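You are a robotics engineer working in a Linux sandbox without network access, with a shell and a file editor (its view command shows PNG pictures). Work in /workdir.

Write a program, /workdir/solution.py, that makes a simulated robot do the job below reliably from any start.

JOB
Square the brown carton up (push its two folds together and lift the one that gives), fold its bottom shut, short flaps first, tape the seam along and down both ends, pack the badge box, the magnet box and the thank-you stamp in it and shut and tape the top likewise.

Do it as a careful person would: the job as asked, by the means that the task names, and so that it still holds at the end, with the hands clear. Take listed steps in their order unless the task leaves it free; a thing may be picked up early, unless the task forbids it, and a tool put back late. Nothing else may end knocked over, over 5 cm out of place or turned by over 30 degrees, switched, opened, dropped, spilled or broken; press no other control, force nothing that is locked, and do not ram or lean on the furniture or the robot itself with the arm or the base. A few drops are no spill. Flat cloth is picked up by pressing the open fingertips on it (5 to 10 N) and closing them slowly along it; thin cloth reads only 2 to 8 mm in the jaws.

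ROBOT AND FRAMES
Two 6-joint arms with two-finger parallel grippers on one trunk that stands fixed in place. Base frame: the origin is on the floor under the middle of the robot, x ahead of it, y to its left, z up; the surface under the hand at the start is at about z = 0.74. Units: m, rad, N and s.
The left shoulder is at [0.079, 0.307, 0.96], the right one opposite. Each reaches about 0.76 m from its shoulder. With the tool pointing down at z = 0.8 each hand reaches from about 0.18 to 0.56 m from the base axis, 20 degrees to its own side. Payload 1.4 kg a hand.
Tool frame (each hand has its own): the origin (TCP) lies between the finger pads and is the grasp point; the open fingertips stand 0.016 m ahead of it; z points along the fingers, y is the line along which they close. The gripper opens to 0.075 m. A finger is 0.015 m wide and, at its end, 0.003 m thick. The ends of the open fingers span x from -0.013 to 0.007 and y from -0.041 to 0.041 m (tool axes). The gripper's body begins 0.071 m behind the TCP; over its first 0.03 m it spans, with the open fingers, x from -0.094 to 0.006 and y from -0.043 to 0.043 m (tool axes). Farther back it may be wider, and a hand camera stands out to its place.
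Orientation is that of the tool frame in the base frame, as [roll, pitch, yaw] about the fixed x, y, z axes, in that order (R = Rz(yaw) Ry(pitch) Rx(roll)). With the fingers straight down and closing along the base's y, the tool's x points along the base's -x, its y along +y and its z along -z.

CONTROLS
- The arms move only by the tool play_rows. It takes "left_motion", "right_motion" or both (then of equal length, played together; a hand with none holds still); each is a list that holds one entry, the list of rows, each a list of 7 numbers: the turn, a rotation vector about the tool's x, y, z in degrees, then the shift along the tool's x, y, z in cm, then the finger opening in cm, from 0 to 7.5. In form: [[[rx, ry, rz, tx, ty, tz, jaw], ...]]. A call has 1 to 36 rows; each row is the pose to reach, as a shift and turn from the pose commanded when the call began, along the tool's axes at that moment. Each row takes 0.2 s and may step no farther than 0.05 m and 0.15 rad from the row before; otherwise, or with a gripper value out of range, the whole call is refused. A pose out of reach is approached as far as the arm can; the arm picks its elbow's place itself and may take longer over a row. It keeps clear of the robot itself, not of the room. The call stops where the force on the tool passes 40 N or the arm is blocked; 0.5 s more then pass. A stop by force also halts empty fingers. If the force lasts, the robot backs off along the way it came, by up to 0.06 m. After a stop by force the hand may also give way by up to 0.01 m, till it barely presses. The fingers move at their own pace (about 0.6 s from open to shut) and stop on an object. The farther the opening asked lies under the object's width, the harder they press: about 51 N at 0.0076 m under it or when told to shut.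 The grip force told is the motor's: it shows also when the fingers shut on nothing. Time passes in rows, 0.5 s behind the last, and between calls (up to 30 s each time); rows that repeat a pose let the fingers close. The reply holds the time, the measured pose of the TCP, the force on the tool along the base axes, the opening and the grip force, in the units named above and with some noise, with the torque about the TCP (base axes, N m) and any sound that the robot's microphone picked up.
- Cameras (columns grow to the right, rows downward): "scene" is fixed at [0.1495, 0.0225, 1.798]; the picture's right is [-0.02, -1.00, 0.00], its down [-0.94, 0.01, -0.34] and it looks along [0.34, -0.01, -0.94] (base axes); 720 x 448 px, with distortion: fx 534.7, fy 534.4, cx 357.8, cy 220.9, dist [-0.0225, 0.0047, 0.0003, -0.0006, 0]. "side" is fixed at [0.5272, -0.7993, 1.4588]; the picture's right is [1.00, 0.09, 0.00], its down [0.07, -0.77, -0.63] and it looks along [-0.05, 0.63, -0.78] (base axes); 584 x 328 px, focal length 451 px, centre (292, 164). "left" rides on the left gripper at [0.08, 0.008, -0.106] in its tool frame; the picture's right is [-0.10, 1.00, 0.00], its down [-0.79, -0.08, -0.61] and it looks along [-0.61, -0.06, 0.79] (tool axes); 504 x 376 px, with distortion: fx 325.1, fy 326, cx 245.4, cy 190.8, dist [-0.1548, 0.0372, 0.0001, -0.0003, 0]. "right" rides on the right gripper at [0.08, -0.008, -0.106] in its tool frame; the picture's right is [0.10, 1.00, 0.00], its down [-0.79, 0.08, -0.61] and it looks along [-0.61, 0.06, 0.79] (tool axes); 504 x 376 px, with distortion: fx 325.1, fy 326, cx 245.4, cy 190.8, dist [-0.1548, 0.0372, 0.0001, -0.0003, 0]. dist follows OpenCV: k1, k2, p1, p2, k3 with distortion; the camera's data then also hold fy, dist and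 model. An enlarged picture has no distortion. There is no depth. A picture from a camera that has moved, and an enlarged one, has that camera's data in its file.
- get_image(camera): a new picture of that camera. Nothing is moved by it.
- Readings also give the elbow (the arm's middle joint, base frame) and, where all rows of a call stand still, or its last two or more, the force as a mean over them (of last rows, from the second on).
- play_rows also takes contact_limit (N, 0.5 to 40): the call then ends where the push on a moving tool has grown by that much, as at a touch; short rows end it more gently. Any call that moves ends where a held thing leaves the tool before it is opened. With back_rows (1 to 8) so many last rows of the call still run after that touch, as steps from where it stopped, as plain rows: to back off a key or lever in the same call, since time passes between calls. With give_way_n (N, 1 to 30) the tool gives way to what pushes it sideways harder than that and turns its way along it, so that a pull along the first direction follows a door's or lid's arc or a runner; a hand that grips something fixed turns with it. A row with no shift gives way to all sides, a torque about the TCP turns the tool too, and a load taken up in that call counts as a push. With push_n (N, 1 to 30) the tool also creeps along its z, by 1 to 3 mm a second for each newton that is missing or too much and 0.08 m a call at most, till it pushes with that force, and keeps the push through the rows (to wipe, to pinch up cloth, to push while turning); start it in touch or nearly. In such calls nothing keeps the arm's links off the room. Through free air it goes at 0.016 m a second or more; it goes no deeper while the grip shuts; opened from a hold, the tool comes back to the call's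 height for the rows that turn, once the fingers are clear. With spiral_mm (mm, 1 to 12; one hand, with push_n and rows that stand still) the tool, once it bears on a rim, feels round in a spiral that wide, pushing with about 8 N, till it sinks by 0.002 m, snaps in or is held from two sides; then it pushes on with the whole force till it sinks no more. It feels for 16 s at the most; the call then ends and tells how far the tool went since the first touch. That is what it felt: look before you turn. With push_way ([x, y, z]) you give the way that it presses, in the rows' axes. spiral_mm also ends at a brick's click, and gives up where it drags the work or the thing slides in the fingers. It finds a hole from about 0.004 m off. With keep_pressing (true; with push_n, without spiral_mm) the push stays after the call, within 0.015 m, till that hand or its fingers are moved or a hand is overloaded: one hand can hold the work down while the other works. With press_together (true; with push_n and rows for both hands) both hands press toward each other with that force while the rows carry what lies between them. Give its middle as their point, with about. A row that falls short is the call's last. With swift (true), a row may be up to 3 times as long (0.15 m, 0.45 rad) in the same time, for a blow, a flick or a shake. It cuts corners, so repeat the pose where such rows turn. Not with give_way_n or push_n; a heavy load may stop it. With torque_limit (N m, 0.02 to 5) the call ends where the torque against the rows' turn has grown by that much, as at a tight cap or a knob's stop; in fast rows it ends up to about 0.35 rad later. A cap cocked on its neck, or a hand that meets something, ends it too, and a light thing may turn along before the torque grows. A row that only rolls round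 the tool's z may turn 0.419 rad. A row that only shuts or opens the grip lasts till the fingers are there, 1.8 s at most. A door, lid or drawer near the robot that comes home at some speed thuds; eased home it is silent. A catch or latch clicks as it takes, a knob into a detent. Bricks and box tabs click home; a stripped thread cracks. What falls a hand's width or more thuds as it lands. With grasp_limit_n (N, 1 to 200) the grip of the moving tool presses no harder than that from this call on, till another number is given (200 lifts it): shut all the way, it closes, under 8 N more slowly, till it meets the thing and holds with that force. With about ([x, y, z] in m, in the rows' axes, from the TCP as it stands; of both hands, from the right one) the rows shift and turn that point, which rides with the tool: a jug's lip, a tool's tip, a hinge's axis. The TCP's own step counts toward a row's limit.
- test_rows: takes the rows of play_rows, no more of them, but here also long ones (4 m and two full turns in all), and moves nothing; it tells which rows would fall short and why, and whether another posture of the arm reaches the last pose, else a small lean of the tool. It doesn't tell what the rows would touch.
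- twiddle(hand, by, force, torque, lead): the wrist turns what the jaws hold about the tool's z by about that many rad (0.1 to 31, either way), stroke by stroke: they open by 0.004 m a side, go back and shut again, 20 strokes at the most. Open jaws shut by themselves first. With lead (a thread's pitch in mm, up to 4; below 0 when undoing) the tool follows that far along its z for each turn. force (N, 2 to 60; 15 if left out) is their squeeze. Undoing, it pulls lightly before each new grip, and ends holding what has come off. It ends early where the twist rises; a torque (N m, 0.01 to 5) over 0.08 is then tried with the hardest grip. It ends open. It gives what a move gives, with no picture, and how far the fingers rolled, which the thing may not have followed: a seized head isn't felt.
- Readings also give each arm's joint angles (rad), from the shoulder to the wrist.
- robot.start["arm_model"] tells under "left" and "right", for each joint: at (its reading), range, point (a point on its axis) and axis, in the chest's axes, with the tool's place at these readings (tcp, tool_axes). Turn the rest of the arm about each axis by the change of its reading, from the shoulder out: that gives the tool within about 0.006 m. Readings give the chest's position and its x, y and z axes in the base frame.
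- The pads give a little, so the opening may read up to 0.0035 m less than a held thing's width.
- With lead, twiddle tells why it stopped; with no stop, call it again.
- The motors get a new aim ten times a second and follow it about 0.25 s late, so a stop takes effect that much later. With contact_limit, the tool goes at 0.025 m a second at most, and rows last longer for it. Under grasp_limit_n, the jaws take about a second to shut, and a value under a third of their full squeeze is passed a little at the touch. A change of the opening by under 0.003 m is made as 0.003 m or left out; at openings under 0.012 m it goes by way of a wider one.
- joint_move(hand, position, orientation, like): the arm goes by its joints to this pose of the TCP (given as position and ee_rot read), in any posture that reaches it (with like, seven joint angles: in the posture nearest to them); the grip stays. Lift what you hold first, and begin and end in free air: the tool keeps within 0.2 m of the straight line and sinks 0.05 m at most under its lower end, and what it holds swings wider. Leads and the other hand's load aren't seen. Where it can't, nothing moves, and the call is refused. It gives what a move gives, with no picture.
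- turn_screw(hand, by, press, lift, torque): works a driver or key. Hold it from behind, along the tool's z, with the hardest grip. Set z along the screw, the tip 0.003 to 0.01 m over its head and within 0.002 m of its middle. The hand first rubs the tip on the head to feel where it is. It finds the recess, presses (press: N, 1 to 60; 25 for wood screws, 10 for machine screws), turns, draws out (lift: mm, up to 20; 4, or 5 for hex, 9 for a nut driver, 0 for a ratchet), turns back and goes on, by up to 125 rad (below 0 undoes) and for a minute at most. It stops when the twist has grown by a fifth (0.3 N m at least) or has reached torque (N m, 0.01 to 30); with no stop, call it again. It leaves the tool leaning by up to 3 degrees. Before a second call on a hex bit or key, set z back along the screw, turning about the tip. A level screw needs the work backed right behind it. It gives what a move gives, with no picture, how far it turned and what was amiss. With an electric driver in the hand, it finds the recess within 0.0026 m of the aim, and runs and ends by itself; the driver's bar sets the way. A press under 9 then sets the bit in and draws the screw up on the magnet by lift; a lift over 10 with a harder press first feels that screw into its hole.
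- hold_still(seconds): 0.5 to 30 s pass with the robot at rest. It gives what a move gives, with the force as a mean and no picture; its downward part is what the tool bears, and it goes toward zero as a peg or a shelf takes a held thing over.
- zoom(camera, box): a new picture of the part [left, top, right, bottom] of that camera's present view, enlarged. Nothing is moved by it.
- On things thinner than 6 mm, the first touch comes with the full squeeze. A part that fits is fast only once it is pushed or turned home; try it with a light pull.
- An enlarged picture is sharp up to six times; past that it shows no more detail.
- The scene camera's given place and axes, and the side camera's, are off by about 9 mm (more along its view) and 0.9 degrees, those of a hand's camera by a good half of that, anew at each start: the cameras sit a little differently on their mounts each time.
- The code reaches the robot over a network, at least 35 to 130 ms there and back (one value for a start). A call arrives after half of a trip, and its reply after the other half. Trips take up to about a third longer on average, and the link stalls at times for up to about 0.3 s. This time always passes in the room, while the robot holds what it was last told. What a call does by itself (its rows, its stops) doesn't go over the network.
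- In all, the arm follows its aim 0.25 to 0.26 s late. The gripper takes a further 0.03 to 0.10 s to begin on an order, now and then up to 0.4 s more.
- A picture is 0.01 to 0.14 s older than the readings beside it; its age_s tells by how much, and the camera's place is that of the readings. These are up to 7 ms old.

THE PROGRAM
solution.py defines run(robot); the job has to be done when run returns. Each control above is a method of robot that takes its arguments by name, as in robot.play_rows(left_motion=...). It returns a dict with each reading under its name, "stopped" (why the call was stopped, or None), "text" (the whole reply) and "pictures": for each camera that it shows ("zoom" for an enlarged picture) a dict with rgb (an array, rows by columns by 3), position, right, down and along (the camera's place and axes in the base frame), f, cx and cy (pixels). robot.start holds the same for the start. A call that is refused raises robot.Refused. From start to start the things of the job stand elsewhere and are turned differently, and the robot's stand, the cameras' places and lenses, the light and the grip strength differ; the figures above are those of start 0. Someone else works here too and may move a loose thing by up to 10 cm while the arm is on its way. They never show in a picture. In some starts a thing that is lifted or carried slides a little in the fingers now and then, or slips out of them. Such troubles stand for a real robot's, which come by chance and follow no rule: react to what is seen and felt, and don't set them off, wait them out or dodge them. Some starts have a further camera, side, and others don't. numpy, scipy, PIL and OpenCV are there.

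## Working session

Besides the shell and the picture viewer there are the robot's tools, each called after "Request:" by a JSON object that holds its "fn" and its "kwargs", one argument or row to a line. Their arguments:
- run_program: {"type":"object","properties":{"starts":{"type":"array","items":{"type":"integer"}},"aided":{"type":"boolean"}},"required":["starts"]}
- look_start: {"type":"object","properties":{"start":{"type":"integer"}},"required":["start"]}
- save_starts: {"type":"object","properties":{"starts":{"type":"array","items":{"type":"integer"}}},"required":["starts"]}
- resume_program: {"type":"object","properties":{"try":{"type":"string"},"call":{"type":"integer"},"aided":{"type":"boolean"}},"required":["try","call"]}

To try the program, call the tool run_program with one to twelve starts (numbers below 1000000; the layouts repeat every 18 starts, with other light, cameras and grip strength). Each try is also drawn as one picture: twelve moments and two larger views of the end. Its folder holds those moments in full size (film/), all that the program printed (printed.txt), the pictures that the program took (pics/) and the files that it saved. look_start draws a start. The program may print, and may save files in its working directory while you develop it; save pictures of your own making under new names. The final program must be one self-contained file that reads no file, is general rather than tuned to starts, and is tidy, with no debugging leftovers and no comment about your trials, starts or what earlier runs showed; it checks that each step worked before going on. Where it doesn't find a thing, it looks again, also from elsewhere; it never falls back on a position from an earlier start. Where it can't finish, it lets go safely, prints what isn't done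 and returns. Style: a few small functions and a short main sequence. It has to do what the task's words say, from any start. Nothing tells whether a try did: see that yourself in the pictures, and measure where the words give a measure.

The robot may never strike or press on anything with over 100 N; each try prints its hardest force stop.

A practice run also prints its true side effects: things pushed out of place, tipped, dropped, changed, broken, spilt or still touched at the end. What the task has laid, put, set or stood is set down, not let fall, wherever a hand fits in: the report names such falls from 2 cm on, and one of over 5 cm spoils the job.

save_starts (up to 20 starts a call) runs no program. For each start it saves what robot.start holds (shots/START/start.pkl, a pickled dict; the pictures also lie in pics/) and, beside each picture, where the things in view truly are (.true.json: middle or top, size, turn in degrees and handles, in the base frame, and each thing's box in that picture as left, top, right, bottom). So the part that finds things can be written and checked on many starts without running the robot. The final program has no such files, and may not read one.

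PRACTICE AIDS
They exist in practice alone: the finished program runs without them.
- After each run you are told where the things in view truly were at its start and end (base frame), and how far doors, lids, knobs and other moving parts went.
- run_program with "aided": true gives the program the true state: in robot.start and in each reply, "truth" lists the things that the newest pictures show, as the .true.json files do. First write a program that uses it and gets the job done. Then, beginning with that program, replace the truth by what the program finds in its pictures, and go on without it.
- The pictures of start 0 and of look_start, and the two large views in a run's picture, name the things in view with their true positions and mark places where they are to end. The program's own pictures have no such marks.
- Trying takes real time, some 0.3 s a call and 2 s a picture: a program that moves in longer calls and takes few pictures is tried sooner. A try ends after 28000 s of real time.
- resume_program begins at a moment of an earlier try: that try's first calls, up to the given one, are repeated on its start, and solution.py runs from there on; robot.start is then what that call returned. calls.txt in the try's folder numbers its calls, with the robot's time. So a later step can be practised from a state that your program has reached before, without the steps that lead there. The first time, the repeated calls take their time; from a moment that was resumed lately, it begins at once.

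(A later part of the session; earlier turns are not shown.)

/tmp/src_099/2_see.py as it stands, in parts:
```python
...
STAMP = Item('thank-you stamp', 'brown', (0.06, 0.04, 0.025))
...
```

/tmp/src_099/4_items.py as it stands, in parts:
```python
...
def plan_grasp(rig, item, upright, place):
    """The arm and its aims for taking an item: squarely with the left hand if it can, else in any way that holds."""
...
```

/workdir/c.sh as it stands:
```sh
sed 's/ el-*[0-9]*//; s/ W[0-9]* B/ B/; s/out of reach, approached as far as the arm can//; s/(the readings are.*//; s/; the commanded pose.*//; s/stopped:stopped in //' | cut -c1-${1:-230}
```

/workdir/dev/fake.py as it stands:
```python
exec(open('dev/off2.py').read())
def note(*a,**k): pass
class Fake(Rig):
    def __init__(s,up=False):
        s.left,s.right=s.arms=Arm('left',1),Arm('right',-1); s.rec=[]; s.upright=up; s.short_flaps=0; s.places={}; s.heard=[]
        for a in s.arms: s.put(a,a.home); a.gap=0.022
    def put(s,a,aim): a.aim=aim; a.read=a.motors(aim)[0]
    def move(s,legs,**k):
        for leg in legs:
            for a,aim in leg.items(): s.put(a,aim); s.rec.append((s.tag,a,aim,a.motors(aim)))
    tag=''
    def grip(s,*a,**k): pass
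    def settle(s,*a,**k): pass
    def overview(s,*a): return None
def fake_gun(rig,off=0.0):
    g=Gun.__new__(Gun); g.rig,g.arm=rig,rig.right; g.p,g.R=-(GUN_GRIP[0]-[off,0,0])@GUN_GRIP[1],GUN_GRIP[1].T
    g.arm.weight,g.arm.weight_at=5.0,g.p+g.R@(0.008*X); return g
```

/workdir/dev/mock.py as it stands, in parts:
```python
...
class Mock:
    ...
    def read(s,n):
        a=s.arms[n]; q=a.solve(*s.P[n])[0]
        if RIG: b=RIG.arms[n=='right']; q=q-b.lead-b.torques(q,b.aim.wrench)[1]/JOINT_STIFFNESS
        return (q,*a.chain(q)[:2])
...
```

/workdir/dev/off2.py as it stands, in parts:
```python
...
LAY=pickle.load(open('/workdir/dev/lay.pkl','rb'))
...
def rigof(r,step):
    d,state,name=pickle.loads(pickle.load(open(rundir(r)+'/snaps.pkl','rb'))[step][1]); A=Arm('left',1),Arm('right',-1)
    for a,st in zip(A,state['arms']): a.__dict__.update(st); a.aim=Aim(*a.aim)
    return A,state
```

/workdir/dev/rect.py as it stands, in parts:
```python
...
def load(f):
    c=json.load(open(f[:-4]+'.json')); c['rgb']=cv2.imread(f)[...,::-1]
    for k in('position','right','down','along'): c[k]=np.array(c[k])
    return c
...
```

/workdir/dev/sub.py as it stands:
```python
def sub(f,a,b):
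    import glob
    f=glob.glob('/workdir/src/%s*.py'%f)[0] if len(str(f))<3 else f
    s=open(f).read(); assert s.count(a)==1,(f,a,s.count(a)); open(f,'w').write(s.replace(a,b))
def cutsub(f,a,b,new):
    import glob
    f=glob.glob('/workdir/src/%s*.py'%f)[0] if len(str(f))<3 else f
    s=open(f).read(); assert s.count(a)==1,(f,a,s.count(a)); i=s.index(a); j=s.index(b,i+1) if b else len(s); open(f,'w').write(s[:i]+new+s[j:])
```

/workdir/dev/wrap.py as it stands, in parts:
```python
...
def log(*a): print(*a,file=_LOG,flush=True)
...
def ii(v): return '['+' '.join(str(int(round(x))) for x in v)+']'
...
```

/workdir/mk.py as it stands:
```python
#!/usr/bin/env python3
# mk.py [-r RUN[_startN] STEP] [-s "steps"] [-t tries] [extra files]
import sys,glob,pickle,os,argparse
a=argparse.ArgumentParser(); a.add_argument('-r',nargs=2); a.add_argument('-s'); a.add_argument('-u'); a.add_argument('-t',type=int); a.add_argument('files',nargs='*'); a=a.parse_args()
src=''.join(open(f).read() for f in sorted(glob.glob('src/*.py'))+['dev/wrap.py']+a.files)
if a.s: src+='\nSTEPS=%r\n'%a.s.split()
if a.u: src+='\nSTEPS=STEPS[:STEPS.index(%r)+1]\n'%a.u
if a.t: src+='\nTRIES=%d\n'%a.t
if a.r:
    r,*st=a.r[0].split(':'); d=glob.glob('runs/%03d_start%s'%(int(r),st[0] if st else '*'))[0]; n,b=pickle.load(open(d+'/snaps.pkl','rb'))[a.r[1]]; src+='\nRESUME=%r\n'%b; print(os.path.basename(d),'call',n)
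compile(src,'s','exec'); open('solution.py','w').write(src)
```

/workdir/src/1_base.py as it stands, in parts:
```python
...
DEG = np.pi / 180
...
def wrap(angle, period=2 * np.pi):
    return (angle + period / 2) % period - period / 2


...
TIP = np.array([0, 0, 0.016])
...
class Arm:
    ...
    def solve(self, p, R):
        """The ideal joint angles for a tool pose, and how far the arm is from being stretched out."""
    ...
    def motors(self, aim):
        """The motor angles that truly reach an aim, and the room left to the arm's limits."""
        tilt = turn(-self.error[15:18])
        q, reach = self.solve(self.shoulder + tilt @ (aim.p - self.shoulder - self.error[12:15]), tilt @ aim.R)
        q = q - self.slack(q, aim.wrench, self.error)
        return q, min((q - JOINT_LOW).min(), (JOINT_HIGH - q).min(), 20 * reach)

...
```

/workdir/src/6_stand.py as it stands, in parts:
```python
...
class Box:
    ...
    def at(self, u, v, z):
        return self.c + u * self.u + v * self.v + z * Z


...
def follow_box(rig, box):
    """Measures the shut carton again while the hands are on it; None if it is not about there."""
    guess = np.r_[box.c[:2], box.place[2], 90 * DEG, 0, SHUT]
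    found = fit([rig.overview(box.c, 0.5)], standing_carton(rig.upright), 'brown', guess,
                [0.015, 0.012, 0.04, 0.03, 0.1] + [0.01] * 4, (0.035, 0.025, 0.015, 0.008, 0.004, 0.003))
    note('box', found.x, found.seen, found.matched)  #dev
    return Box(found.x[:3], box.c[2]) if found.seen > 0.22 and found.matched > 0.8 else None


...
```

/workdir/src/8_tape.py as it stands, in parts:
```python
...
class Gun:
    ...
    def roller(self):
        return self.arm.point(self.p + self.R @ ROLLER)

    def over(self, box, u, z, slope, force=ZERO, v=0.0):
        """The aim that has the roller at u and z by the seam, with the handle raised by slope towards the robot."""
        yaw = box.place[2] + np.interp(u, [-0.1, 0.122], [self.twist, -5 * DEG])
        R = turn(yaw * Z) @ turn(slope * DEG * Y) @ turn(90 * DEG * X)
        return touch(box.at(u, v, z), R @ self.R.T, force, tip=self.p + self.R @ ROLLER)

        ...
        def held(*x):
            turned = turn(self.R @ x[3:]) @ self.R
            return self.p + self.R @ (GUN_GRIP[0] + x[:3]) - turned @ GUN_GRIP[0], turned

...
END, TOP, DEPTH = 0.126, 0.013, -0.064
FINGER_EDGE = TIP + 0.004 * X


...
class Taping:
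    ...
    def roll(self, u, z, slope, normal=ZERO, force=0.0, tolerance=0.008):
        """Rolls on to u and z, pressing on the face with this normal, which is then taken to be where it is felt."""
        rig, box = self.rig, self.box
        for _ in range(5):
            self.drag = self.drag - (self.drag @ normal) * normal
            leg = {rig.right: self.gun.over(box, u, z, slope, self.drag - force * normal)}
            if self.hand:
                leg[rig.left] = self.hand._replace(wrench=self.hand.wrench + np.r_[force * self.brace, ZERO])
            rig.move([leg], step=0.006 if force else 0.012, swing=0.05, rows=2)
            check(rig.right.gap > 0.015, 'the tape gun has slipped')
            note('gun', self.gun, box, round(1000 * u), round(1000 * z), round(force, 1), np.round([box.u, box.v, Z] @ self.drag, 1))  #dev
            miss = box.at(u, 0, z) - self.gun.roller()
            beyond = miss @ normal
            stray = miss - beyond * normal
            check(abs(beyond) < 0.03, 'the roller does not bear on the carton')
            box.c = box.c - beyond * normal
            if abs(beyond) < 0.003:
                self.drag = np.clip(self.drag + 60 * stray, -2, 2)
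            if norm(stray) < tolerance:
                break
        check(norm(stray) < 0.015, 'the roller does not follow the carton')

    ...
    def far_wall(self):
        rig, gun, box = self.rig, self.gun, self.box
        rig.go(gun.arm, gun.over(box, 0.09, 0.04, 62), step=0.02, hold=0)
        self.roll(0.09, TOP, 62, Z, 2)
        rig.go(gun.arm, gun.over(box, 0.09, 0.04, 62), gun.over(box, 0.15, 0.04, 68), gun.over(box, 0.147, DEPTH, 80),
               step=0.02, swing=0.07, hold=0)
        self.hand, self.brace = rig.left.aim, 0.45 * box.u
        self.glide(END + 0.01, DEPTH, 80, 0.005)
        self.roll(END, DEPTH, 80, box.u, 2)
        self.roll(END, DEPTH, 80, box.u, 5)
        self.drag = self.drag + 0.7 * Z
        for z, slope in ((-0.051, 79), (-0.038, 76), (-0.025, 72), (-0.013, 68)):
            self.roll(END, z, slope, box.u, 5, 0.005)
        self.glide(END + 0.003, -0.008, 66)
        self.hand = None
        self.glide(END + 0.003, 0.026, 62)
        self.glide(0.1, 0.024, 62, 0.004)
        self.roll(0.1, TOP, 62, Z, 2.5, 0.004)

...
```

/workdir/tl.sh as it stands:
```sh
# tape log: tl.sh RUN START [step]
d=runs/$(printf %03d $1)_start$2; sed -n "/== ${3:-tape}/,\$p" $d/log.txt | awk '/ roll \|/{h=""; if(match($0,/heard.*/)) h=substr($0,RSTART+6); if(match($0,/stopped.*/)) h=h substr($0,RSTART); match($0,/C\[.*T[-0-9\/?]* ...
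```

```bash
cd /workdir && cat > dev/boxerr.py <<'E'
import re,sys,glob,numpy as np
who=sys.argv[1]; R=[]
for f in sorted(sum((glob.glob('runs/%03d_start*/log.txt'%int(r)) for r in sys.argv[2:]),[])):
    L=open(f).read().split('\n')
    for a,l in zip(L,L[1:]):
        m=re.match(r'  box \[(.*?)\] \[(.*?)\] (\S+) (\S+) true C\[(.*?)\] el\S+ az(\S+)',l)
        if m and who in a:
            p=np.array(m[1].split(),float); y=float(m[2].split()[0]); C=np.array(m[5].split(),float)
            R.append((float(m[4]),float(m[3]),*(p-C[:2]),y-float(m[6]),f[5:-8],a.split()[0]))
R.sort(); print(len(R))
for r in R[:14]: print(r)
print('worst')
for r in sorted(R,key=lambda r:-np.hypot(r[2],r[3])-2*abs(r[4]))[:8]: print(r)
E
python3 dev/boxerr.py follow_box 94 98 99 103 | sed 's/np.float64//g'; python3 dev/boxerr.py find_box 94 98 99 103 | sed 's/np.float64//g'
```

```text
128
(0.65, 0.41, (5.0), (-2.0), 0.0, '099_start12', '#442')
(0.66, 0.39, (-1.0), (1.0), 0.0, '103_start12', '#443')
(0.7, 0.41, (-1.0), (1.0), 0.0, '103_start12', '#463')
(0.75, 0.44, (-1.0), (0.0), 0.0, '103_start12', '#484')
(0.78, 0.56, (1.0), (-2.0), 0.0, '099_start12', '#502')
(0.82, 0.52, (-1.0), (0.0), 1.0, '099_start12', '#472')
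(0.84, 0.68, (1.0), (-1.0), 1.0, '099_start12', '#516')
(0.85, 0.58, (1.0), (0.0), 0.0, '098_start8', '#636')
(0.86, 0.58, (-1.0), (1.0), 0.0, '098_start8', '#495')
(0.86, 0.76, (-2.0), (-1.0), 0.0, '099_start15', '#648')
(0.86, 0.78, (0.0), (-1.0), 0.0, '099_start11', '#570')
(0.87, 0.55, (0.0), (-1.0), 0.0, '099_start13', '#482')
(0.87, 0.57, (1.0), (0.0), -1.0, '098_start8', '#567')
(0.87, 0.77, (0.0), (-1.0), -1.0, '099_start11', '#475')
worst
(0.91, 0.21, (35.0), (-13.0), 45.0, '094_start2', '#648')
(0.97, 0.66, (6.0), (-3.0), 0.0, '099_start14', '#467')
(0.97, 0.71, (-6.0), (0.0), 0.0, '099_start13', '#718')
(0.97, 0.73, (-2.0), (-3.0), 1.0, '099_start15', '#265')
(0.65, 0.41, (5.0), (-2.0), 0.0, '099_start12', '#442')
(0.89, 0.78, (-5.0), (0.0), 0.0, '099_start15', '#546')
(0.98, 0.7, (-5.0), (0.0), 0.0, '099_start13', '#621')
(1.0, 0.75, (2.0), (-2.0), -1.0, '099_start14', '#646')
390
(0.79, 0.7, (1.0), (-1.0), 1.0, '099_start12', '#540')
(0.8, 0.74, (54.0), (33.0), 20.0, '098_start12', '#260')
(0.8, 0.77, (0.0), (-3.0), -1.0, '099_start15', '#180')
(0.82, 0.8, (-1.0), (-5.0), -1.0, '099_start15', '#168')
(0.85, 0.69, (2.0), (-3.0), 0.0, '094_start17', '#171')
(0.86, 0.78, (0.0), (0.0), 1.0, '099_start12', '#455')
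(0.87, 0.84, (1.0), (0.0), 1.0, '098_start10', '#211')
(0.87, 0.87, (-2.0), (-1.0), 0.0, '099_start15', '#639')
(0.88, 0.79, (-1.0), (-1.0), 1.0, '103_start12', '#476')
(0.88, 0.79, (0.0), (0.0), 0.0, '103_start12', '#455')
(0.88, 0.8, (0.0), (0.0), 1.0, '099_start12', '#463')
(0.88, 0.82, (2.0), (0.0), 0.0, '098_start10', '#163')
(0.88, 0.86, (1.0), (-1.0), 0.0, '094_start2', '#167')
(0.88, 0.86, (1.0), (0.0), 1.0, '098_start10', '#220')
worst
(0.99, 0.35, (-52.0), (17.0), 78.0, '099_start16', '#157')
(0.99, 0.24, (-19.0), (-42.0), 78.0, '099_start16', '#173')
(0.99, 0.24, (-19.0), (-41.0), 77.0, '099_start16', '#158')
(0.99, 0.24, (-19.0), (-41.0), 77.0, '099_start16', '#163')
(0.99, 0.24, (-19.0), (-41.0), 77.0, '099_start16', '#168')
(0.8, 0.74, (54.0), (33.0), 20.0, '098_start12', '#260')
(0.98, 0.98, (14.0), (10.0), 0.0, '094_start0', '#642')
(0.98, 0.98, (9.0), (11.0), 0.0, '094_start6', '#709')
```

```bash
cd /workdir && python3 - <<'E'
exec(open('dev/sub.py').read())
sub(6,"found.seen > 0.22 and found.matched > 0.8 else None","found.seen > 0.22 and found.matched > 0.55 else None")
E
cat dev/walls.py | head -30; python3 dev/walls.py f 99 | cut -c1-250
```

```text
import re,sys,glob,numpy as np
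for f in sorted(sum((glob.glob('runs/%03d_start*/log.txt'%int(r)) for r in sys.argv[2:]),[])):
    L=open(f).read().split('\n'); s=''; last=None
    for i,l in enumerate(L):
        m=re.match(r'  gun (\S+) (\S+) (\S+) .*roller true \[(.*?)\] read \[(.*?)\] al (\d+)',l)
        if m and float(m[3])>0 and (int(m[1])<=-126 if sys.argv[1]=='n' else int(m[1])==126):
            T=m[4].split(); h=L[i-1][L[i-1].index('heard'):] if 'heard' in L[i-1] else ''; F=re.findall(r'F\[(.*?)\]',L[i-1])[-1].split()
            C=re.search(r'C\[(.*?)\] el(\S+)',L[i-1])
            if not s: s=f"{f[5:-8]} {'top' if int(C[2])>0 else 'bot'} v{T[1]} Ru{m[5].split()[0]} x{C[1].split()[0]}:"
            t=f" {T[2]}"+('r' if 'rip' in h else '')+('S' if 'snap' in h else '')
            if t!=last: s+=t
            last=t; end=C[1].split()[0]
        if (l.startswith('  bare') or 'TROUBLE' in l) and s: print(s,'x'+end,l[:30]); s=''
099_start11 bot v4 Ru132 x346: -64 -55 -54 -42r -26r -12r x346   bare [0. 0. 0.]
099_start11 top v5 Ru131 x382: -63 -51r -56 -59 -61r -61 -59 -52 -39rS -25r -13r x382   TROUBLE tape stopped in row 
099_start11 top v5 Ru131 x382: -62 -53r -57 -56 -53 -40rS -26r -14r x382   bare [0. 0. 0.]
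099_start12 bot v6 Ru131 x349: -63 -54 -53 -40r -24r -12r x349   bare [0. 0. 0.]
099_start12 top v7 Ru132 x387: -60 -51r -55 -53 -41rS -27r -13r x386   bare [0. 0. 0.]
099_start13 bot v7 Ru124 x353: -66 -67 -50 -37r -25 -12r x353   bare [0. 0. 0.]
099_start13 top v6 Ru131 x380: -58 -55r -42rS -42 -32r -18r -6 x380   TROUBLE tape stopped in row 
099_start13 top v6 Ru127 x377: -75 -75r -55r -55 -45rS -34r -21 x377   TROUBLE tape right hand out 
099_start13 top v7 Ru127 x363: -69r -68 -51r -37rS -25 -14r x363   TROUBLE tape right hand out 
099_start13 top v7 Ru127 x367: -69r -67 -53r -52 -45rS -31r -18 x367   TROUBLE tape right hand out 
099_start14 bot v8 Ru128 x353: -65 -66 -48r -48 -50 -43 -42 -24r -8r x353   bare [0. 0. 0.]
099_start14 top v7 Ru131 x397: -67 -52r -62 -58 -56 -41rS -28r -15r x397   TROUBLE tape stopped in row 
099_start14 top v6 Ru129 x382: -65 -58r -50 -37rS -25 -12r x382   bare [0. 0. 0.]
099_start15 bot v11 Ru133 x359: -56 -50 -52 -54 -59 -57 -56 -55 -51 -35r -19 -9 x359   bare [0.    0.034 0.   ]
099_start15 bot v16 Ru133 x358: -54 -48 -49r -53 -56 -57 -52 -35r -21 -9r x354   bare [0. 0. 0.]
099_start15 top v13 Ru134 x383: -57 -47 -51r -53 -59 -60 -59 -57 -55 -54 -34 -19 -8 x383   bare [0.    0.034 0.   ]
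099_start15 top v13 Ru134 x378: -56 -49 -53r -54 -56 -57 -56 -52 -34rS -19 -8 x378   bare [0. 0. 0.]
```

```bash
cd /workdir && ./tl.sh 99 15 tape | sed -n 1,32p; ./tl.sh 99 15 tape2 | sed -n 8,30p
```

```text
== tape #193 287s C[363 -35 866] az17 B95/94/46/48
  box [363 -36] [17 88 0 96 91 47 51] 0.93 0.95 true C[363 -35 866] az17 B95/94/46/48
#196 292s views_around |r[323 -250 1011] e[0 -2 -3]1d F[1 0 2] g75 C[363 -35 866] az17 B95/94/46/48
  item tape gun [450 -462] err [-3 2] 3
  item tape gun [447 -466] err [-6 -2] 1
  box [363 -36] [17 88 0 95 91 47 51] 0.94 0.95 true C[363 -35 866] az17 B95/94/46/48
#209 311s hold_flaps |l[320 -50 1006] e[-4 -3 0]1d F[-2 4 -4] g75 C[363 -35 866] az17 B95/94/46/48
#210 312s hold_flaps |l[319 -47 965] e[-5 0 -6]2d F[1 -4 1] g75 C[363 -35 866] az17 B95/94/46/48
#211 314s hold_flaps |l[318 -46 924] e[-6 1 4]1d F[0 0 16] g74 C[363 -34 866] az17 B95/94/88/90
#212 316s hold_flaps |l[327 -48 924] e[-3 4 3]2d F[0 -1 15] g75 C[363 -34 866] az17 B95/94/89/90
#213 318s hold_flaps |l[333 -54 924] e[4 1 3]3d F[1 -1 16] g75 C[363 -34 866] az17 B95/94/90/90
#214 320s hold_flaps |l[333 -55 925] e[8 -1 3]4d F[2 -2 15] g75 C[362 -31 866] az17 B95/94/90/90
#215 321s hold_flaps |l[327 -51 924] e[7 1 3]4d F[4 -3 15] g75 C[358 -27 866] az15 B95/94/90/90
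#216 322s hold_flaps |l[314 -49 921] e[-5 4 0]2d F[1 -2 19] g75 C[360 -33 866] az15 B95/94/90/90
  box [359 -35] [16 88 -1 95 95 90 90] 0.83 0.92 true C[360 -33 866] az15 B95/94/90/90
#218 326s measure |l[314 -49 921] e[-5 3 0]2d F[0 -1 20] g75 |r[311 -259 957] e[2 2 -3]1d F[-1 1 -3] g22 C[360 -33 866] az15 B95/94/90/90
  held [ 1.3  1.3 -4.6 -2.  -0.6  0.6] 0.65 0.9
#221 331s far_wall |l[314 -50 921] e[-5 3 0]2d F[0 0 20] g75 |r[381 -8 1142] e[-5 -1 5]1d F[0 0 -2] g22 C[360 -33 866] az15 B95/94/90/90
#222 90 13 2 T [78 5 14] R[84 -2 11] al 63 C[360 -33 866] 15 
#223 336s far_wall |l[314 -50 921] e[-5 3 0]2d F[0 0 19] g75 |r[495 22 1053] e[-4 2 13]1d F[-1 -1 -3] g22 C[360 -33 866] az15 B95/94/90/90
#224 136 -64 0.0 T [127 16 -76] R[137 6 -75] al 80 C[359 -33 866] 15 
#225 136 -64 0.0 T [128 15 -73] R[137 6 -74] al 79  
#226 136 -64 0.0 T [129 15 -69] R[139 6 -70] al 79  
#227 136 -64 0.0 T [132 17 -63] R[139 6 -65] al 78  
#228 136 -64 0.0 T [131 16 -62] R[140 5 -64] al 79  
#229 126 -64 2 T [127 11 -56] R[133 2 -59] al 78  
#230 126 -64 5 T [127 8 -50] R[125 0 -53] al 78  
#231 126 -64 5 T [127 11 -50] R[125 0 -53] al 78  
#232 126 -64 5 T [128 7 -52] R[126 -3 -54] al 78  
#233 126 -64 5 T [128 3 -54] R[125 -5 -56] al 79  
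#234 126 -64 5 T [125 2 -59] R[126 -6 -60] al 80  
#235 126 -51 5 T [127 1 -57] R[126 -7 -58] al 79  
#541 826s hold_flaps |l[351 -49 850] e[-1 4 0]2d F[1 -1 15] g75 C[387 -35 792] az18 B90/90/90/90
#542 828s hold_flaps |l[357 -55 850] e[5 1 1]3d F[3 -2 14] g75 C[387 -35 792] az18 B90/90/90/90
#543 829s hold_flaps |l[353 -56 851] e[7 -1 2]3d F[4 -3 12] g75 C[387 -35 792] az18 B90/90/90/90
#544 831s hold_flaps |l[350 -55 851] e[6 -2 1]3d F[4 -4 14] g75 C[387 -35 792] az18 B90/90/90/90
#545 832s hold_flaps |l[335 -48 851] e[-8 4 1]2d F[1 -1 19] g75 C[384 -33 792] az18 B90/90/90/90
  box [379 -33] [18 91 0 95 95 90 90] 0.78 0.89 true C[384 -33 792] az18 B90/90/90/90
#547 836s measure |l[335 -48 851] e[-7 4 1]2d F[0 0 20] g75 |r[314 -260 955] e[1 1 -3]1d F[-1 1 -4] g22 C[384 -33 792] az18 B90/90/90/90
  held [ 1.4  0.8 -4.2 -2.1 -0.1  0.4] 0.65 0.86
#550 840s far_wall |l[335 -48 851] e[-7 4 1]2d F[0 -1 20] g75 |r[404 -5 1068] e[-4 1 7]1d F[0 -1 -3] g22 C[384 -33 792] az18 B90/90/90/90
#551 90 13 2 T [73 8 14] R[82 0 8] al 64 C[384 -33 792] 18 rip
#552 90 13 2 T [81 8 13] R[88 0 13] al 63  
#553 846s far_wall |l[335 -49 851] e[-7 4 1]2d F[1 0 19] g75 |r[514 27 965] e[-4 1 5]1d F[-6 0 -5] g22 C[384 -33 792] az18 B90/90/90/90 T98/100/90/91 heard:snap
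#554 136 -64 0.0 T [126 16 -75] R[141 4 -72] al 79 C[383 -33 792] 18 
#555 136 -64 0.0 T [126 16 -74] R[137 4 -76] al 78  
#556 136 -64 0.0 T [124 16 -72] R[137 4 -74] al 79  
#557 136 -64 0.0 T [124 16 -71] R[137 4 -73] al 79  
#558 136 -64 0.0 T [124 15 -69] R[137 3 -71] al 79  
#559 126 -64 2 T [123 13 -57] R[134 2 -60] al 78  
#560 126 -64 5 T [123 17 -47] R[125 4 -50] al 79  
#561 126 -64 5 T [126 16 -47] R[126 4 -50] al 78  
#562 126 -64 5 T [125 11 -51] R[126 -1 -52] al 79  rip
#563 126 -64 5 T [125 7 -53] R[127 -4 -54] al 79  
#564 126 -64 5 T [126 6 -59] R[125 -6 -60] al 79  
```

```bash
cd /workdir && cat > dev/vbias.py <<'E'
import re,sys,glob,numpy as np
for f in sorted(sum((glob.glob('runs/%03d_start*/log.txt'%int(r)) for r in sys.argv[1:]),[])):
    G={}; held=''
    for l in open(f):
        if l.startswith('  held'): held=l.strip()[5:]; G={}
        m=re.match(r'  gun (\S+) (\S+) (\S+) .*in hand \[(.*?)\] \[(.*?)\] roller true \[(.*?)\] read \[(.*?)\] al (\d+)',l)
        if m:
            u,z,F=float(m[1]),float(m[2]),float(m[3]); T=np.array(m[6].split(),float); R=np.array(m[7].split(),float)
            k='pre' if u==136 else 'far' if u==126 else 'top+' if F>0 and 30<u<=100 else 'top-' if F>0 and -100<u<=30 else 'near' if u==-126 else None
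            if k: G.setdefault(k,[]).append((T[1],T[1]-R[1],T[0]-R[0],T[2]-R[2]))
        if (l.startswith('  bare') or 'TROUBLE' in l) and G:
            print(f[5:-8].ljust(12),*[f"{k} {np.mean(v,0).round().astype(int)}".ljust(21) for k,v in G.items()],held[:34]); G={}
E
python3 dev/vbias.py 98 99 | sed 's/\[ /[/g; s/  */ /g'
```

```text
098_start10 top+ [-3 -2 3 0] pre [5 2 -2 -6] far [-2 -3 0 -5] top- [-1 0 5 1] near [2 5 0 6] [0.7 3.8 1.5 0.3 -0.2 0.4] 0.
098_start10 top+ [0 0 2 1] pre [6 4 -4 -2] far [4 0 0 -1] top- [-2 -1 0 0] near [0 -1 0 3] [1.6 3.9 0.8 0.2 0.4 0.5] 0.56 0.9
098_start12 top+ [2 2 -2 0] pre [5 2 -8 1] far [2 0 0 2] top- [4 5 -5 -6] [1.8 -1.4 -7.7 0.2 -0.7 0.6] 0.
098_start12 top+ [1 2 -2 1] pre [4 1 -7 2] far [1 0 0 2] top- [3 3 -4 1] near [2 3 -1 3] [1.3 -1.9 -8.2 0.2 -0.8 0.6] 0.
098_start8 top+ [0 1 2 0] pre [10 6 -1 1] far [0 0 0 0] top- [2 3 2 0] near [5 6 -1 6] [4.8 4.4 1.7 0.5 0.5 0.2] 0.54 0.9
098_start8 top+ [4 3 1 1] pre [5 3 -2 -1] far [7 4 0 -1] [4.4 4. 1.5 0.6 -0.1 0.2] 0.
098_start8 top+ [2 2 1 1] pre [6 4 -2 -1] far [5 2 0 -1] [3.9 4.2 1.1 0.6 0.9 0.3] 0.55 0.8
098_start8 top+ [0 2 3 0] pre [7 4 0 -1] far [5 3 1 -1] [4.5 4.1 1.8 0.5 0.5 0.1] 0.57 0.9
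098_start8 top+ [2 2 3 1] pre [6 3 0 -1] far [4 2 1 -1] [5. 4.4 1.6 0.5 0.7 0.1] 0.57 0.9
098_start9 top+ [-1 0 -2 0] pre [7 3 -5 -1] far [0 2 0 0] top- [-2 -1 -4 1] near [-1 0 -1 5] [0.8 3.4 2. 0.5 1.6 0.1] 0.58 0.9
099_start11 top+ [-3 -3 -1 1] pre [6 2 -5 1] far [-1 -1 -2 0] top- [-4 -3 -3 1] near [6 7 0 7] [0.2 1.9 -3.1 0.5 3.8 0.2] 0.
099_start11 top+ [2 1 -1 1] pre [8 5 -4 0] far [3 2 0 0] top- [0 1 -2 1] near [2 4 0 7] [0.5 2.2 -3. 0.5 0.9 0.3] 0.
099_start11 top+ [1 2 0 1] pre [8 5 -4 0] far [4 2 0 0] top- [-1 -1 -3 1] near [1 3 1 8] [0.8 2.3 -3. 0.5 1.1 0.2] 0.
099_start12 top+ [2 3 -3 1] pre [5 2 -6 1] far [3 1 0 2] top- [3 3 -7 1] near [2 3 -1 3] [1.4 -1. -6.7 0.3 -0.5 0.8] 0.
099_start12 top+ [3 3 1 1] pre [5 3 -6 1] far [5 3 0 1] top- [1 2 0 0] near [0 0 0 2] [2.6 -1.2 -6.9 0.1 -0.4 0.5] 0.
099_start13 top+ [1 1 1 0] pre [7 3 2 1] far [4 2 1 1] top- [2 2 2 0] near [5 6 -1 4] [3.5 0.8 -5.7 -0.2 -0.2 0.1] 0.
099_start13 top+ [5 3 1 2] pre [6 4 -3 8] far [4 2 1 8] top- [4 4 0 0] [3.6 0.8 -5.8 -0.4 -0.1 0.2] 0.
099_start13 top+ [2 2 0 0] pre [5 3 -3 -6] far [5 2 -2 -6] top- [0 1 4 1] near [1 0 2 3] [2.1 0.3 -5.4 -0.1 -0.2 0.2] 0.
099_start13 top+ [2 3 -4 0] pre [7 4 -5 -1] far [7 4 -6 -1] top- [2 3 -1 1] near [2 2 -1 -4] [4. 0.9 -4.5 -0.8 3. 0.1] 0.
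099_start13 top+ [0 0 -4 0] pre [7 4 -7 -5] far [4 1 -6 -4] top- [0 0 0 1] near [2 3 0 3] [2.2 0.3 -5.2 -0.3 -0.1 0.2] 0.
099_start14 top+ [2 2 1 0] pre [8 5 -2 0] far [4 3 0 0] top- [1 1 -1 1] near [3 4 -1 3] [0.9 2. 0.1 0.4 -1.1 0.5] 0.
099_start14 top+ [5 4 2 1] pre [9 6 -5 -2] far [7 6 0 -2] top- [2 2 2 0] [1.1 2.2 0.2 0.2 -0.8 0.5] 0.
099_start14 top+ [2 2 2 1] pre [6 4 -2 -1] far [5 2 1 0] top- [1 2 2 1] near [2 2 0 3] [2.3 2.7 -0.5 0.3 -0.9 0.5] 0.
099_start15 top+ [5 7 -2 1] pre [16 10 -9 1] far [8 10 1 2] top- [4 5 -5 1] near [1 2 -2 1] [1.3 1.3 -4.6 -2. -0.6 0.6] 0.
099_start15 top+ [2 3 -2 1] pre [14 9 -11 1] far [6 8 1 2] top- [6 6 -5 1] near [5 4 -2 1] [1.6 1.3 -4.6 -1.7 -0.5 0.5] 0.
099_start15 top+ [9 9 -4 0] pre [16 12 -13 1] far [12 13 -2 2] top- [6 6 -4 0] near [4 3 -1 0] [1.4 0.8 -4.2 -2.1 -0.1 0.4] 0.
099_start15 top+ [8 8 -2 0] pre [15 11 -10 2] far [10 11 0 2] top- [6 6 -4 0] near [4 4 0 0] [1.8 1.3 -4.7 -2.1 0. 0.4] 0.
```

```bash
cd /workdir && python3 - <<'E'
exec(open('dev/sub.py').read())
f='/workdir/src/8_tape.py'
sub(f,"""        rig, box = self.rig, self.box
        for _ in range(5):
            self.drag = self.drag - (self.drag @ normal) * normal
            leg = {rig.right: self.gun.over(box, u, z, slope, self.drag - force * normal)}
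""","""        rig, box, v = self.rig, self.box, np.interp(u, [0.09, 0.12], [-0.002, FAR_STRAY])
        for _ in range(5):
            self.drag = self.drag - (self.drag @ normal) * normal
            leg = {rig.right: self.gun.over(box, u, z, slope, self.drag - force * normal, v)}
""")
sub(f,"miss = box.at(u, 0, z) - self.gun.roller()","miss = box.at(u, v, z) - self.gun.roller()")
sub(f,"""gun.over(box, 0.15, 0.04, 68), gun.over(box, 0.147, DEPTH, 80),
               step=0.02, swing=0.07, hold=0)""","""gun.over(box, 0.15, 0.04, 68),
               gun.over(box, 0.147, DEPTH, 80, v=FAR_STRAY), step=0.02, swing=0.07, hold=0)""")
sub(f,"FINGER_EDGE = TIP + 0.004 * X\n","FAR_STRAY = -0.0055  # The stretched arm carries the gun left of where it reads.\nFINGER_EDGE = TIP + 0.004 * X\n")
E
sed -n '/== clear_table/,/== square/p' runs/099_start11/log.txt | grep -v "pic " | sed 's/ C\[.*T[-0-9\/?]*//' | ./c.sh 190 | head -60
```

```text
== clear_table #63 52s 
#65 55s reach_for |l[284 128 846] e[-3 1 -3]1d F[0 1 1] g75 
  item badge box [298 109] err [0 -1] 0
#67 57s reach_for |l[297 111 783] e[-1 2 -1]0d F[0 0 0] g75 
#68 58s reach_for |l[295 112 748] e[-3 3 -1]1d F[0 1 1] g75 
#69 62s take |l[295 112 748] e[-3 3 -1]1d F[1 1 5] g49 
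#70 64s set_aside |l[276 326 794] e[-4 1 -2]1d F[2 0 -1] g49 
#71 66s set_aside |l[270 326 749] e[-9 1 -2]2d F[0 0 5] g49 
#72 68s let_go |l[274 326 749] e[-6 1 -2]1d F[-1 0 2] g75 
#73 69s set_aside |l[286 327 831] e[6 2 0]2d F[-1 -1 -2] g75 
#74 72s reach_for |l[440 102 853] e[-3 -1 -1]1d F[-4 1 0] g75 
  item magnet box [446 124] err [-3 -4] 0
#76 73s reach_for |l[442 124 788] e[-4 0 -1]0d F[-1 0 2] g75 
#77 74s reach_for |l[442 124 787] e[-4 0 -2]1d F[-3 0 1] g75 
#78 75s reach_for |l[447 124 789] e[1 0 0]0d F[-3 0 -1] g75 
#79 77s reach_for |l[443 125 752] e[-3 1 -2]1d F[0 0 2] g75 
#80 80s take |l[443 125 750] e[-3 1 -4]1d F[1 -1 4] g44 
#81 83s set_aside |l[375 324 796] e[-4 -1 -5]3d F[3 1 -1] g44 
#82 85s set_aside |l[376 326 753] e[-4 1 -3]1d F[1 -1 0] g44 
#83 86s let_go |l[376 326 753] e[-4 1 -3]0d F[0 0 2] g75 
#84 88s set_aside |l[386 327 835] e[5 2 -1]1d F[0 -1 -2] g75 
#85 90s reach_for |l[505 107 843] e[-1 -6 1]1d F[-5 1 -1] g75 
  item thank-you stamp [544 95] err [2 -3] 0
#87 92s reach_for |l[549 88 789] e[2 -5 7]2d F[-5 1 1] g75 
#88 93s reach_for |l[540 96 773] e[-6 2 -9]2d F[-4 1 0] g75 
#89 94s reach_for |l[536 99 767] e[-10 5 -15]3d F[0 -1 0] g75 
#90 95s reach_for |l[528 102 730] e[-17 8 -17]5d F[3 0 4] g75 
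#91 101s take |l[543 95 741] e[-3 2 -6]1d F[-4 1 0] g0 
  TROUBLE clear_table the thank-you stamp is not in the fingers
#92 103s let_go |l[543 95 741] e[-3 2 -6]1d F[-5 3 1] g10 
#93 104s let_go |l[543 95 741] e[-3 2 -6]1d F[-4 2 1] g10 
#94 105s withdraw |l[544 96 741] e[0 0 0]0d F[3 -1 7] g10 
#95 107s withdraw |l[538 98 772] e[-3 1 -9]1d F[-1 1 -2] g10 
#96 109s withdraw |l[534 99 935] e[-8 3 -49]8d F[-2 0 -3] g10 
#97 111s back_off 
#98 112s back_off 
#100 116s reach_for |l[466 28 843] e[-2 -3 1]0d F[-4 2 0] g75 
  item thank-you stamp [509 10] err [6 -5] 0
#102 118s reach_for |l[511 7 786] e[0 -1 3]1d F[-3 0 1] g75 
#103 119s reach_for |l[505 11 783] e[-6 3 0]1d F[-2 2 1] g75 
#104 120s reach_for |l[468 33 742] e[-41 24 -40]10d F[2 -2 3] g75 
#105 122s reach_for |l[496 18 738] e[-14 9 -10]4d F[1 -1 1] g75  row 4 (left hand): the arm was blocked (hand on something outside)
#106 123s reach_for |l[494 19 737] e[-2 1 -1]0d F[3 -2 3] g75 
  TROUBLE clear_table stopped in row 4 (left hand): the arm was blocked (hand on something outside)
#107 124s let_go |l[498 16 742] e[2 -1 4]1d F[-2 1 2] g75 
#108 125s let_go |l[498 16 742] e[2 -1 4]1d F[-1 1 1] g75 
#109 127s withdraw |l[498 17 743] e[0 1 1]0d F[-1 1 0] g75 
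#110 128s withdraw |l[478 30 770] e[-17 12 -12]5d F[-14 8 -2] g75 
#111 130s withdraw |l[499 17 951] e[0 1 -34]13d F[-3 1 -2] g75 
#112 132s back_off 
#113 133s back_off 
#115 137s reach_for |l[466 29 842] e[-2 -2 1]0d F[-3 2 0] g75 
  item thank-you stamp [507 11] err [4 -4] 0
#117 139s reach_for |l[509 8 786] e[0 -2 4]1d F[-3 2 1] g75 
#118 140s reach_for |l[479 31 750] e[-29 20 -32]8d F[0 -1 0] g75 
#119 141s reach_for |l[470 33 741] e[-37 22 -41]10d F[1 0 3] g75 
#120 142s reach_for |l[490 21 736] e[-18 10 -11]5d F[2 -2 1] g75 
#121 145s take |l[515 3 759] e[5 -6 11]2d F[-3 2 -1] g60 
#122 148s set_aside |l[471 324 787] e[-9 2 -7]3d F[4 2 -1] g60 
#123 150s set_aside |l[475 324 748] e[-4 2 -1]1d F[0 1 1] g60 
```

```bash
cd /workdir && ls runs/099_start11 | head; sed -n 85,91p runs/099_start11/calls.txt | cut -c1-300; cat > /tmp/t4.py <<'E'
exec(open('dev/fake.py').read())
for f in sorted(glob.glob('src/4_*.py')): exec(open(f).read())
A,st=rigof('99:11','clear_table'); rig=Fake(); rig.left,rig.right=rig.arms=A
for place in ([0.544,0.095,0],[0.509,0.01,0]):
  print(LAY[11] if 0 else '')
  for yaw in (-60,-30,0,30,60,90):
    place[2]=yaw*DEG
    arm,plan=plan_grasp(rig,STAMP,False,np.array(place))
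    for aim in plan+[plan[1]._replace(p=plan[1].p+0.035*Z)]:
        q,room=arm.motors(aim); print(yaw,arm.name,(q/DEG).round(),round(room,2),aim.R[:,2].round(2),end=' | ')
    print()
E
python3 /tmp/t4.py; grep "stamp" runs/099_start11/printed.txt | head -3; python3 -c "
import pickle;L=pickle.load(open('/workdir/dev/lay.pkl','rb'));print(L[11])" | cut -c1-600
```

```text
calls.txt
film
film.png
log.txt
pics
pics.pkl
printed.txt
snaps.pkl
solution.py
85 89.9 s play_rows
86 90.0 s get_image
87 91.7 s play_rows
88 92.7 s play_rows
89 93.8 s play_rows
90 95.2 s play_rows
91 101.4 s play_rows

-60 left [ 20.  57.  47.  65.  82. -38.] 0.4 [ 0.09 -0.15 -0.98] | -60 left [ 23.  75.  34.  60.  82. -35.] 0.19 [ 0.09 -0.15 -0.98] | -60 left [ 23.  74.  28.  67.  82. -35.] 0.1 [ 0.09 -0.15 -0.98] | 
-30 left [22. 54. 52. 61. 87. -7.] 0.48 [ 0.15 -0.09 -0.98] | -30 left [23. 75. 33. 59. 87. -6.] 0.19 [ 0.15 -0.09 -0.98] | -30 left [22. 74. 27. 66. 87. -6.] 0.1 [ 0.15 -0.09 -0.98] | 
0 left [23. 55. 50. 62. 92. 24.] 0.45 [ 0.17  0.   -0.98] | 0 left [22. 75. 34. 59. 92. 22.] 0.19 [ 0.17  0.   -0.98] | 0 left [22. 74. 28. 66. 92. 22.] 0.1 [ 0.17  0.   -0.98] | 
30 left [25. 60. 40. 70. 96. 55.] 0.31 [ 0.15  0.09 -0.98] | 30 left [21. 74. 34. 62. 96. 52.] 0.2 [ 0.15  0.09 -0.98] | 30 left [21. 73. 28. 69. 96. 52.] 0.11 [ 0.15  0.09 -0.98] | 
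60 left [22. 54. 52. 61. 87. -7.] 0.48 [ 0.15 -0.09 -0.98] | 60 left [23. 75. 33. 59. 87. -6.] 0.19 [ 0.15 -0.09 -0.98] | 60 left [22. 74. 27. 66. 87. -6.] 0.1 [ 0.15 -0.09 -0.98] | 
90 left [ 19.  65.  31.  77.  79. -69.] 0.14 [-0.   -0.17 -0.98] | 90 left [ 24.  74.  35.  64.  79. -65.] 0.21 [-0.   -0.17 -0.98] | 90 left [ 24.  73.  29.  71.  79. -65.] 0.12 [-0.   -0.17 -0.98] | 

-60 left [ 28.  44.  72.  43.  78. -29.] 0.79 [ 0.17 -0.3  -0.94] | -60 left [ 32.  63.  56.  39.  79. -26.] 0.78 [ 0.17 -0.3  -0.94] | -60 left [ 31.  61.  54.  44.  79. -26.] 0.69 [ 0.17 -0.3  -0.94] | 
-30 left [33. 41. 78. 38. 89.  4.] 0.88 [ 0.3  -0.17 -0.94] | -30 left [32. 62. 59. 35. 89.  3.] 0.87 [ 0.3  -0.17 -0.94] | -30 left [32. 59. 56. 41. 89.  3.] 0.77 [ 0.3  -0.17 -0.94] | 
0 left [ 37.  45.  70.  45. 100.  36.] 0.75 [ 0.34  0.   -0.94] | 0 left [33. 64. 55. 40. 99. 33.] 0.74 [ 0.34  0.   -0.94] | 0 left [33. 61. 52. 46. 99. 33.] 0.64 [ 0.34  0.   -0.94] | 
30 left [ 40.  58.  47.  65. 107.  69.] 0.41 [ 0.3   0.17 -0.94] | 30 left [ 34.  69.  44.  54. 106.  63.] 0.41 [ 0.3   0.17 -0.94] | 30 left [ 34.  67.  40.  60. 106.  63.] 0.32 [ 0.3   0.17 -0.94] | 
60 left [33. 41. 78. 38. 89.  4.] 0.88 [ 0.3  -0.17 -0.94] | 60 left [32. 62. 59. 35. 89.  3.] 0.87 [ 0.3  -0.17 -0.94] | 60 left [32. 59. 56. 41. 89.  3.] 0.77 [ 0.3  -0.17 -0.94] | 
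90 left [ 25.  55.  53.  60.  70. -63.] 0.49 [-0.   -0.34 -0.94] | 90 left [ 31.  68.  47.  51.  71. -57.] 0.49 [-0.   -0.34 -0.94] | 90 left [ 31.  66.  43.  57.  71. -57.] 0.39 [-0.   -0.34 -0.94] | 
clear_table: the thank-you stamp is not in the fingers
{'c': {'name': 'brown carton', 'centre': [0.303, -0.123, 0.742], 'size': [0.22, 0.101, 0.004], 'yaw': -87.0, 'tilt': 0, 'foot_top_z': [0.74, 0.743], 'box': [56, 7, 115, 118]}, 'badge box': {'name': 'badge box', 'centre': [0.312, 0.106, 0.755], 'size': [0.075, 0.05, 0.03], 'yaw': -67.0, 'tilt': 0, 'foot_top_z': [0.74, 0.77], 'box': [159, 12, 263, 111]}, 'c inside': {'name': 'brown carton inside', 'top': [0.258, -0.126, 0.818], 'size': [0.208, 0.138], 'yaw': -87.0}, 'magnet box': {'name': 'magnet box', 'centre': [0.463, 0.123, 0.757], 'size': [0.085, 0.045, 0.035], 'yaw': 70.0, 'tilt': 0, 'foot_
```

```bash
cd /workdir && python3 - <<'E'
s=open('dev/wrap.py').read()
a="""F{ii(r[a.name+'_ft_force'])} g{a.gap*1000:.0f}\""""
assert a in s
s=s.replace(a,a+"""
                dq=a.read-a.motors(a.aim)[0]
                if np.abs(dq).max()>0.12 and not a.aim.wrench.any() or globals().get('QQ'): t+=f" q{ii(a.read/DEG)} dq{ii(dq/DEG)} sent{ii(a.solve(*a.sent)[0]/DEG)}\"""")
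open('dev/wrap.py','w').write(s)
E
echo "QQ=True" > /tmp/qq.py; ./mk.py -r 99:11 clear_table -s clear_table /tmp/qq.py
```

```text
099_start11 call 63
```

Request:
{"fn": "resume_program", "kwargs": {
  "try": "099_start11",
  "call": 63,
  "aided": true
}}

```text
start 11: the program ran to its end; ended at 248 s after 113 calls; force stops 0; side effects: none; picture: runs/104_start11/film.png
truly, at the start (base frame, m): brown carton middle [0.303, -0.123, 0.742], turned -87.0 degrees; badge box middle [0.312, 0.106, 0.755], turned -67.0 degrees; brown carton inside top [0.258, -0.126, 0.818], turned -87.0 degrees; magnet box middle [0.463, 0.123, 0.757], turned 70.0 degrees; thank-you stamp middle [0.556, 0.092, 0.752], turned 66.0 degrees; brown carton left wall middle [0.301, -0.088, 0.748], turned to 2.0 degrees (shut 90.0, open 0.0); brown carton left bottom flap middle [0.216, -0.093, 0.748], turned to 0.0 degrees (shut 90.0, open 0.0); brown carton left top flap middle [0.386, -0.084, 0.748], turned to 0.0 degrees (shut 90.0, open 0.0); brown carton front bottom flap middle [0.214, -0.128, 0.742], turned to 0.0 degrees (shut 90.0, open 0.0); brown carton front top flap middle [0.392, -0.119, 0.742], turned to 0.0 degrees (shut 90.0, open 0.0); brown carton back wall middle [0.31, -0.273, 0.751], turned to 178.0 degrees (shut 90.0, open 0.0); brown carton back bottom flap middle [0.222, -0.278, 0.751], turned to 0.0 degrees (shut 90.0, open 0.0); brown carton back top flap middle [0.399, -0.269, 0.751], turned to 0.0 degrees (shut 90.0, open 0.0)
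truly, at the end (base frame, m): brown carton middle [0.303, -0.123, 0.742], turned -87.0 degrees; badge box middle [0.293, 0.325, 0.755], turned 0.0 degrees; brown carton inside top [0.258, -0.126, 0.818], turned -87.0 degrees; magnet box middle [0.394, 0.324, 0.757], turned 0.0 degrees; thank-you stamp middle [0.517, 0.008, 0.752], turned 68.0 degrees; brown carton back wall middle [0.31, -0.273, 0.751], turned to 178.0 degrees (shut 90.0, open 0.0); brown carton back bottom flap middle [0.222, -0.278, 0.751], turned to 0.0 degrees (shut 90.0, open 0.0); brown carton right top flap middle [0.397, -0.304, 0.744], turned to -0.0 degrees (shut 90.0, open 0.0); brown carton back top flap middle [0.399, -0.269, 0.751], turned to 0.0 degrees (shut 90.0, open 0.0); teal tape gun middle [0.46, -0.54, 0.769], turned -5.0 degrees; brown carton front bottom flap middle [0.214, -0.128, 0.742], turned to 0.0 degrees (shut 90.0, open 0.0); brown carton front top flap middle [0.392, -0.119, 0.742], turned to 0.0 degrees (shut 90.0, open 0.0); brown carton left wall middle [0.301, -0.088, 0.748], turned to 2.0 degrees (shut 90.0, open 0.0); brown carton left bottom flap middle [0.216, -0.093, 0.748], turned to 0.0 degrees (shut 90.0, open 0.0); brown carton left top flap middle [0.386, -0.084, 0.748], turned to 0.0 degrees (shut 90.0, open 0.0)
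truly, parts that move: brown carton left wall turns from 90 (shut) to 0 (open) degrees: 2 at the start, 2 to 2 on the way, 2 at the end; brown carton left bottom flap turns from 90 (shut) to 0 (open) degrees: 0 at the start, 0 to 0 on the way, 0 at the end; brown carton left top flap turns from 90 (shut) to 0 (open) degrees: 0 at the start, 0 to 0 on the way, 0 at the end; brown carton front bottom flap turns from 90 (shut) to 0 (open) degrees: 0 at the start, 0 to 0 on the way, 0 at the end; brown carton front top flap turns from 90 (shut) to 0 (open) degrees: 0 at the start, 0 to 0 on the way, 0 at the end; brown carton back wall turns from 90 (shut) to 0 (open) degrees: 178 at the start, 178 to 178 on the way, 178 at the end; brown carton back bottom flap turns from 90 (shut) to 0 (open) degrees: 0 at the start, 0 to 0 on the way, 0 at the end; brown carton back top flap turns from 90 (shut) to 0 (open) degrees: 0 at the start, 0 to 0 on the way, 0 at the end
clear_table: the thank-you stamp is not in the fingers
clear_table: the thank-you stamp could not be taken
clear_table: the thank-you stamp could not be taken
clear_table: the thank-you stamp could not be taken
```

```bash
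cd /workdir && grep -v "pic " runs/104_start11/log.txt | sed 's/ C\[.*T[-0-9\/?]*//' | ./c.sh 190 | sed -n 20,50p
```

```text
#83 86s let_go |l[377 326 754] e[-3 1 -2]0d F[0 0 1] g75 q[-5 36 108 34 89 -4] dq[0 0 0 0 0 0] sent[-5 37 108 33 89 -5] 
#84 88s set_aside |l[387 327 836] e[6 1 0]1d F[1 0 -2] g75 q[-5 27 100 49 89 -4] dq[0 0 0 -1 0 0] sent[-5 26 100 51 89 -5] 
#85 90s reach_for |l[506 106 843] e[0 -6 2]1d F[-5 2 0] g75 q[23 53 53 60 87 -1] dq[1 0 0 0 0 0] sent[22 55 53 61 87 -1] 
  item thank-you stamp [544 94] err [2 -3] 1
#87 92s reach_for |l[550 87 789] e[3 -6 7]2d F[-4 1 0] g75 q[23 72 29 64 88 0] dq[0 -1 1 -2 0 0] sent[23 75 26 67 89 1] 
#88 93s reach_for |l[539 97 774] e[-7 3 -8]2d F[-3 1 1] g75 q[22 75 27 67 88 1] dq[0 1 -1 2 0 0] sent[22 77 25 68 89 1] 
#89 94s reach_for |l[540 96 770] e[-6 3 -12]2d F[4 -2 0] g75 q[22 76 26 67 88 0] dq[0 2 -1 1 0 0] sent[22 73 28 64 89 0] 
#90 95s reach_for |l[536 98 736] e[-9 4 -11]3d F[4 -1 5] g75 q[22 76 33 60 88 0] dq[0 2 0 2 0 0] sent[22 76 34 57 89 0] 
#91 101s take |l[545 94 741] e[-1 1 -6]0d F[-2 1 1] g0 q[22 75 34 58 88 0] dq[0 0 1 -1 0 0] sent[22 76 34 57 89 0] 
  TROUBLE clear_table the thank-you stamp is not in the fingers
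#92 103s let_go |l[545 94 741] e[-1 1 -6]0d F[-2 1 0] g10 q[22 75 34 58 88 0] dq[0 0 1 -1 0 0] sent[22 76 34 57 89 0] 
#93 104s let_go |l[545 95 741] e[-1 1 -6]0d F[-2 0 1] g10 q[22 75 34 58 88 0] dq[0 0 1 -1 0 0] sent[22 76 34 57 89 0] 
#94 105s withdraw |l[546 94 741] e[1 -1 0]0d F[2 -2 4] g10 q[23 76 33 58 88 0] dq[0 0 -1 0 0 0] sent[22 77 35 57 89 -1] 
#95 107s withdraw |l[540 98 775] e[-2 2 -6]1d F[-1 0 -1] g10 q[22 72 33 63 88 0] dq[0 0 1 0 0 0] sent[22 70 31 64 89 -1] 
#96 109s withdraw |l[539 98 942] e[-6 3 -43]9d F[0 0 -1] g10 q[22 60 17 80 88 0] dq[0 -1 6 -14 0 0] sent[22 57 17 85 89 -1] 
#97 111s back_off 
#98 112s back_off 
#100 116s reach_for |l[538 66 830] e[10 -6 6]3d F[-5 2 0] g75 q[20 68 29 77 58 -92] dq[0 -2 2 -4 0 0] sent[20 71 26 82 57 -93] 
  item thank-you stamp None
#102 120s rest 
#104 124s reach_for |l[538 65 815] e[10 -7 -8]3d F[-2 0 0] g75 q[20 71 28 77 58 -92] dq[0 1 1 -4 0 0] sent[20 71 26 82 57 -93] 
  item thank-you stamp None
#106 128s rest 
#108 132s reach_for |l[555 58 833] e[26 -14 9]7d F[-3 0 0] g75 q[20 71 23 76 58 -92] dq[0 1 -4 -4 0 0] sent[20 71 26 82 57 -93] 
  item thank-you stamp None
#110 136s rest 
#112 140s reach_for |l[529 67 818] e[1 -4 -5]1d F[-4 0 0] g75 q[20 69 30 78 58 -91] dq[0 -1 3 -3 0 0] sent[20 71 26 82 57 -93] 
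  item thank-you stamp None
#114 143s rest 
#116 147s reach_for |l[518 72 810] e[-9 0 -13]2d F[-1 1 0] g75 q[20 69 32 79 58 -91] dq[0 0 4 -1 0 0] sent[20 71 27 81 57 -92] 
  item thank-you stamp None
```

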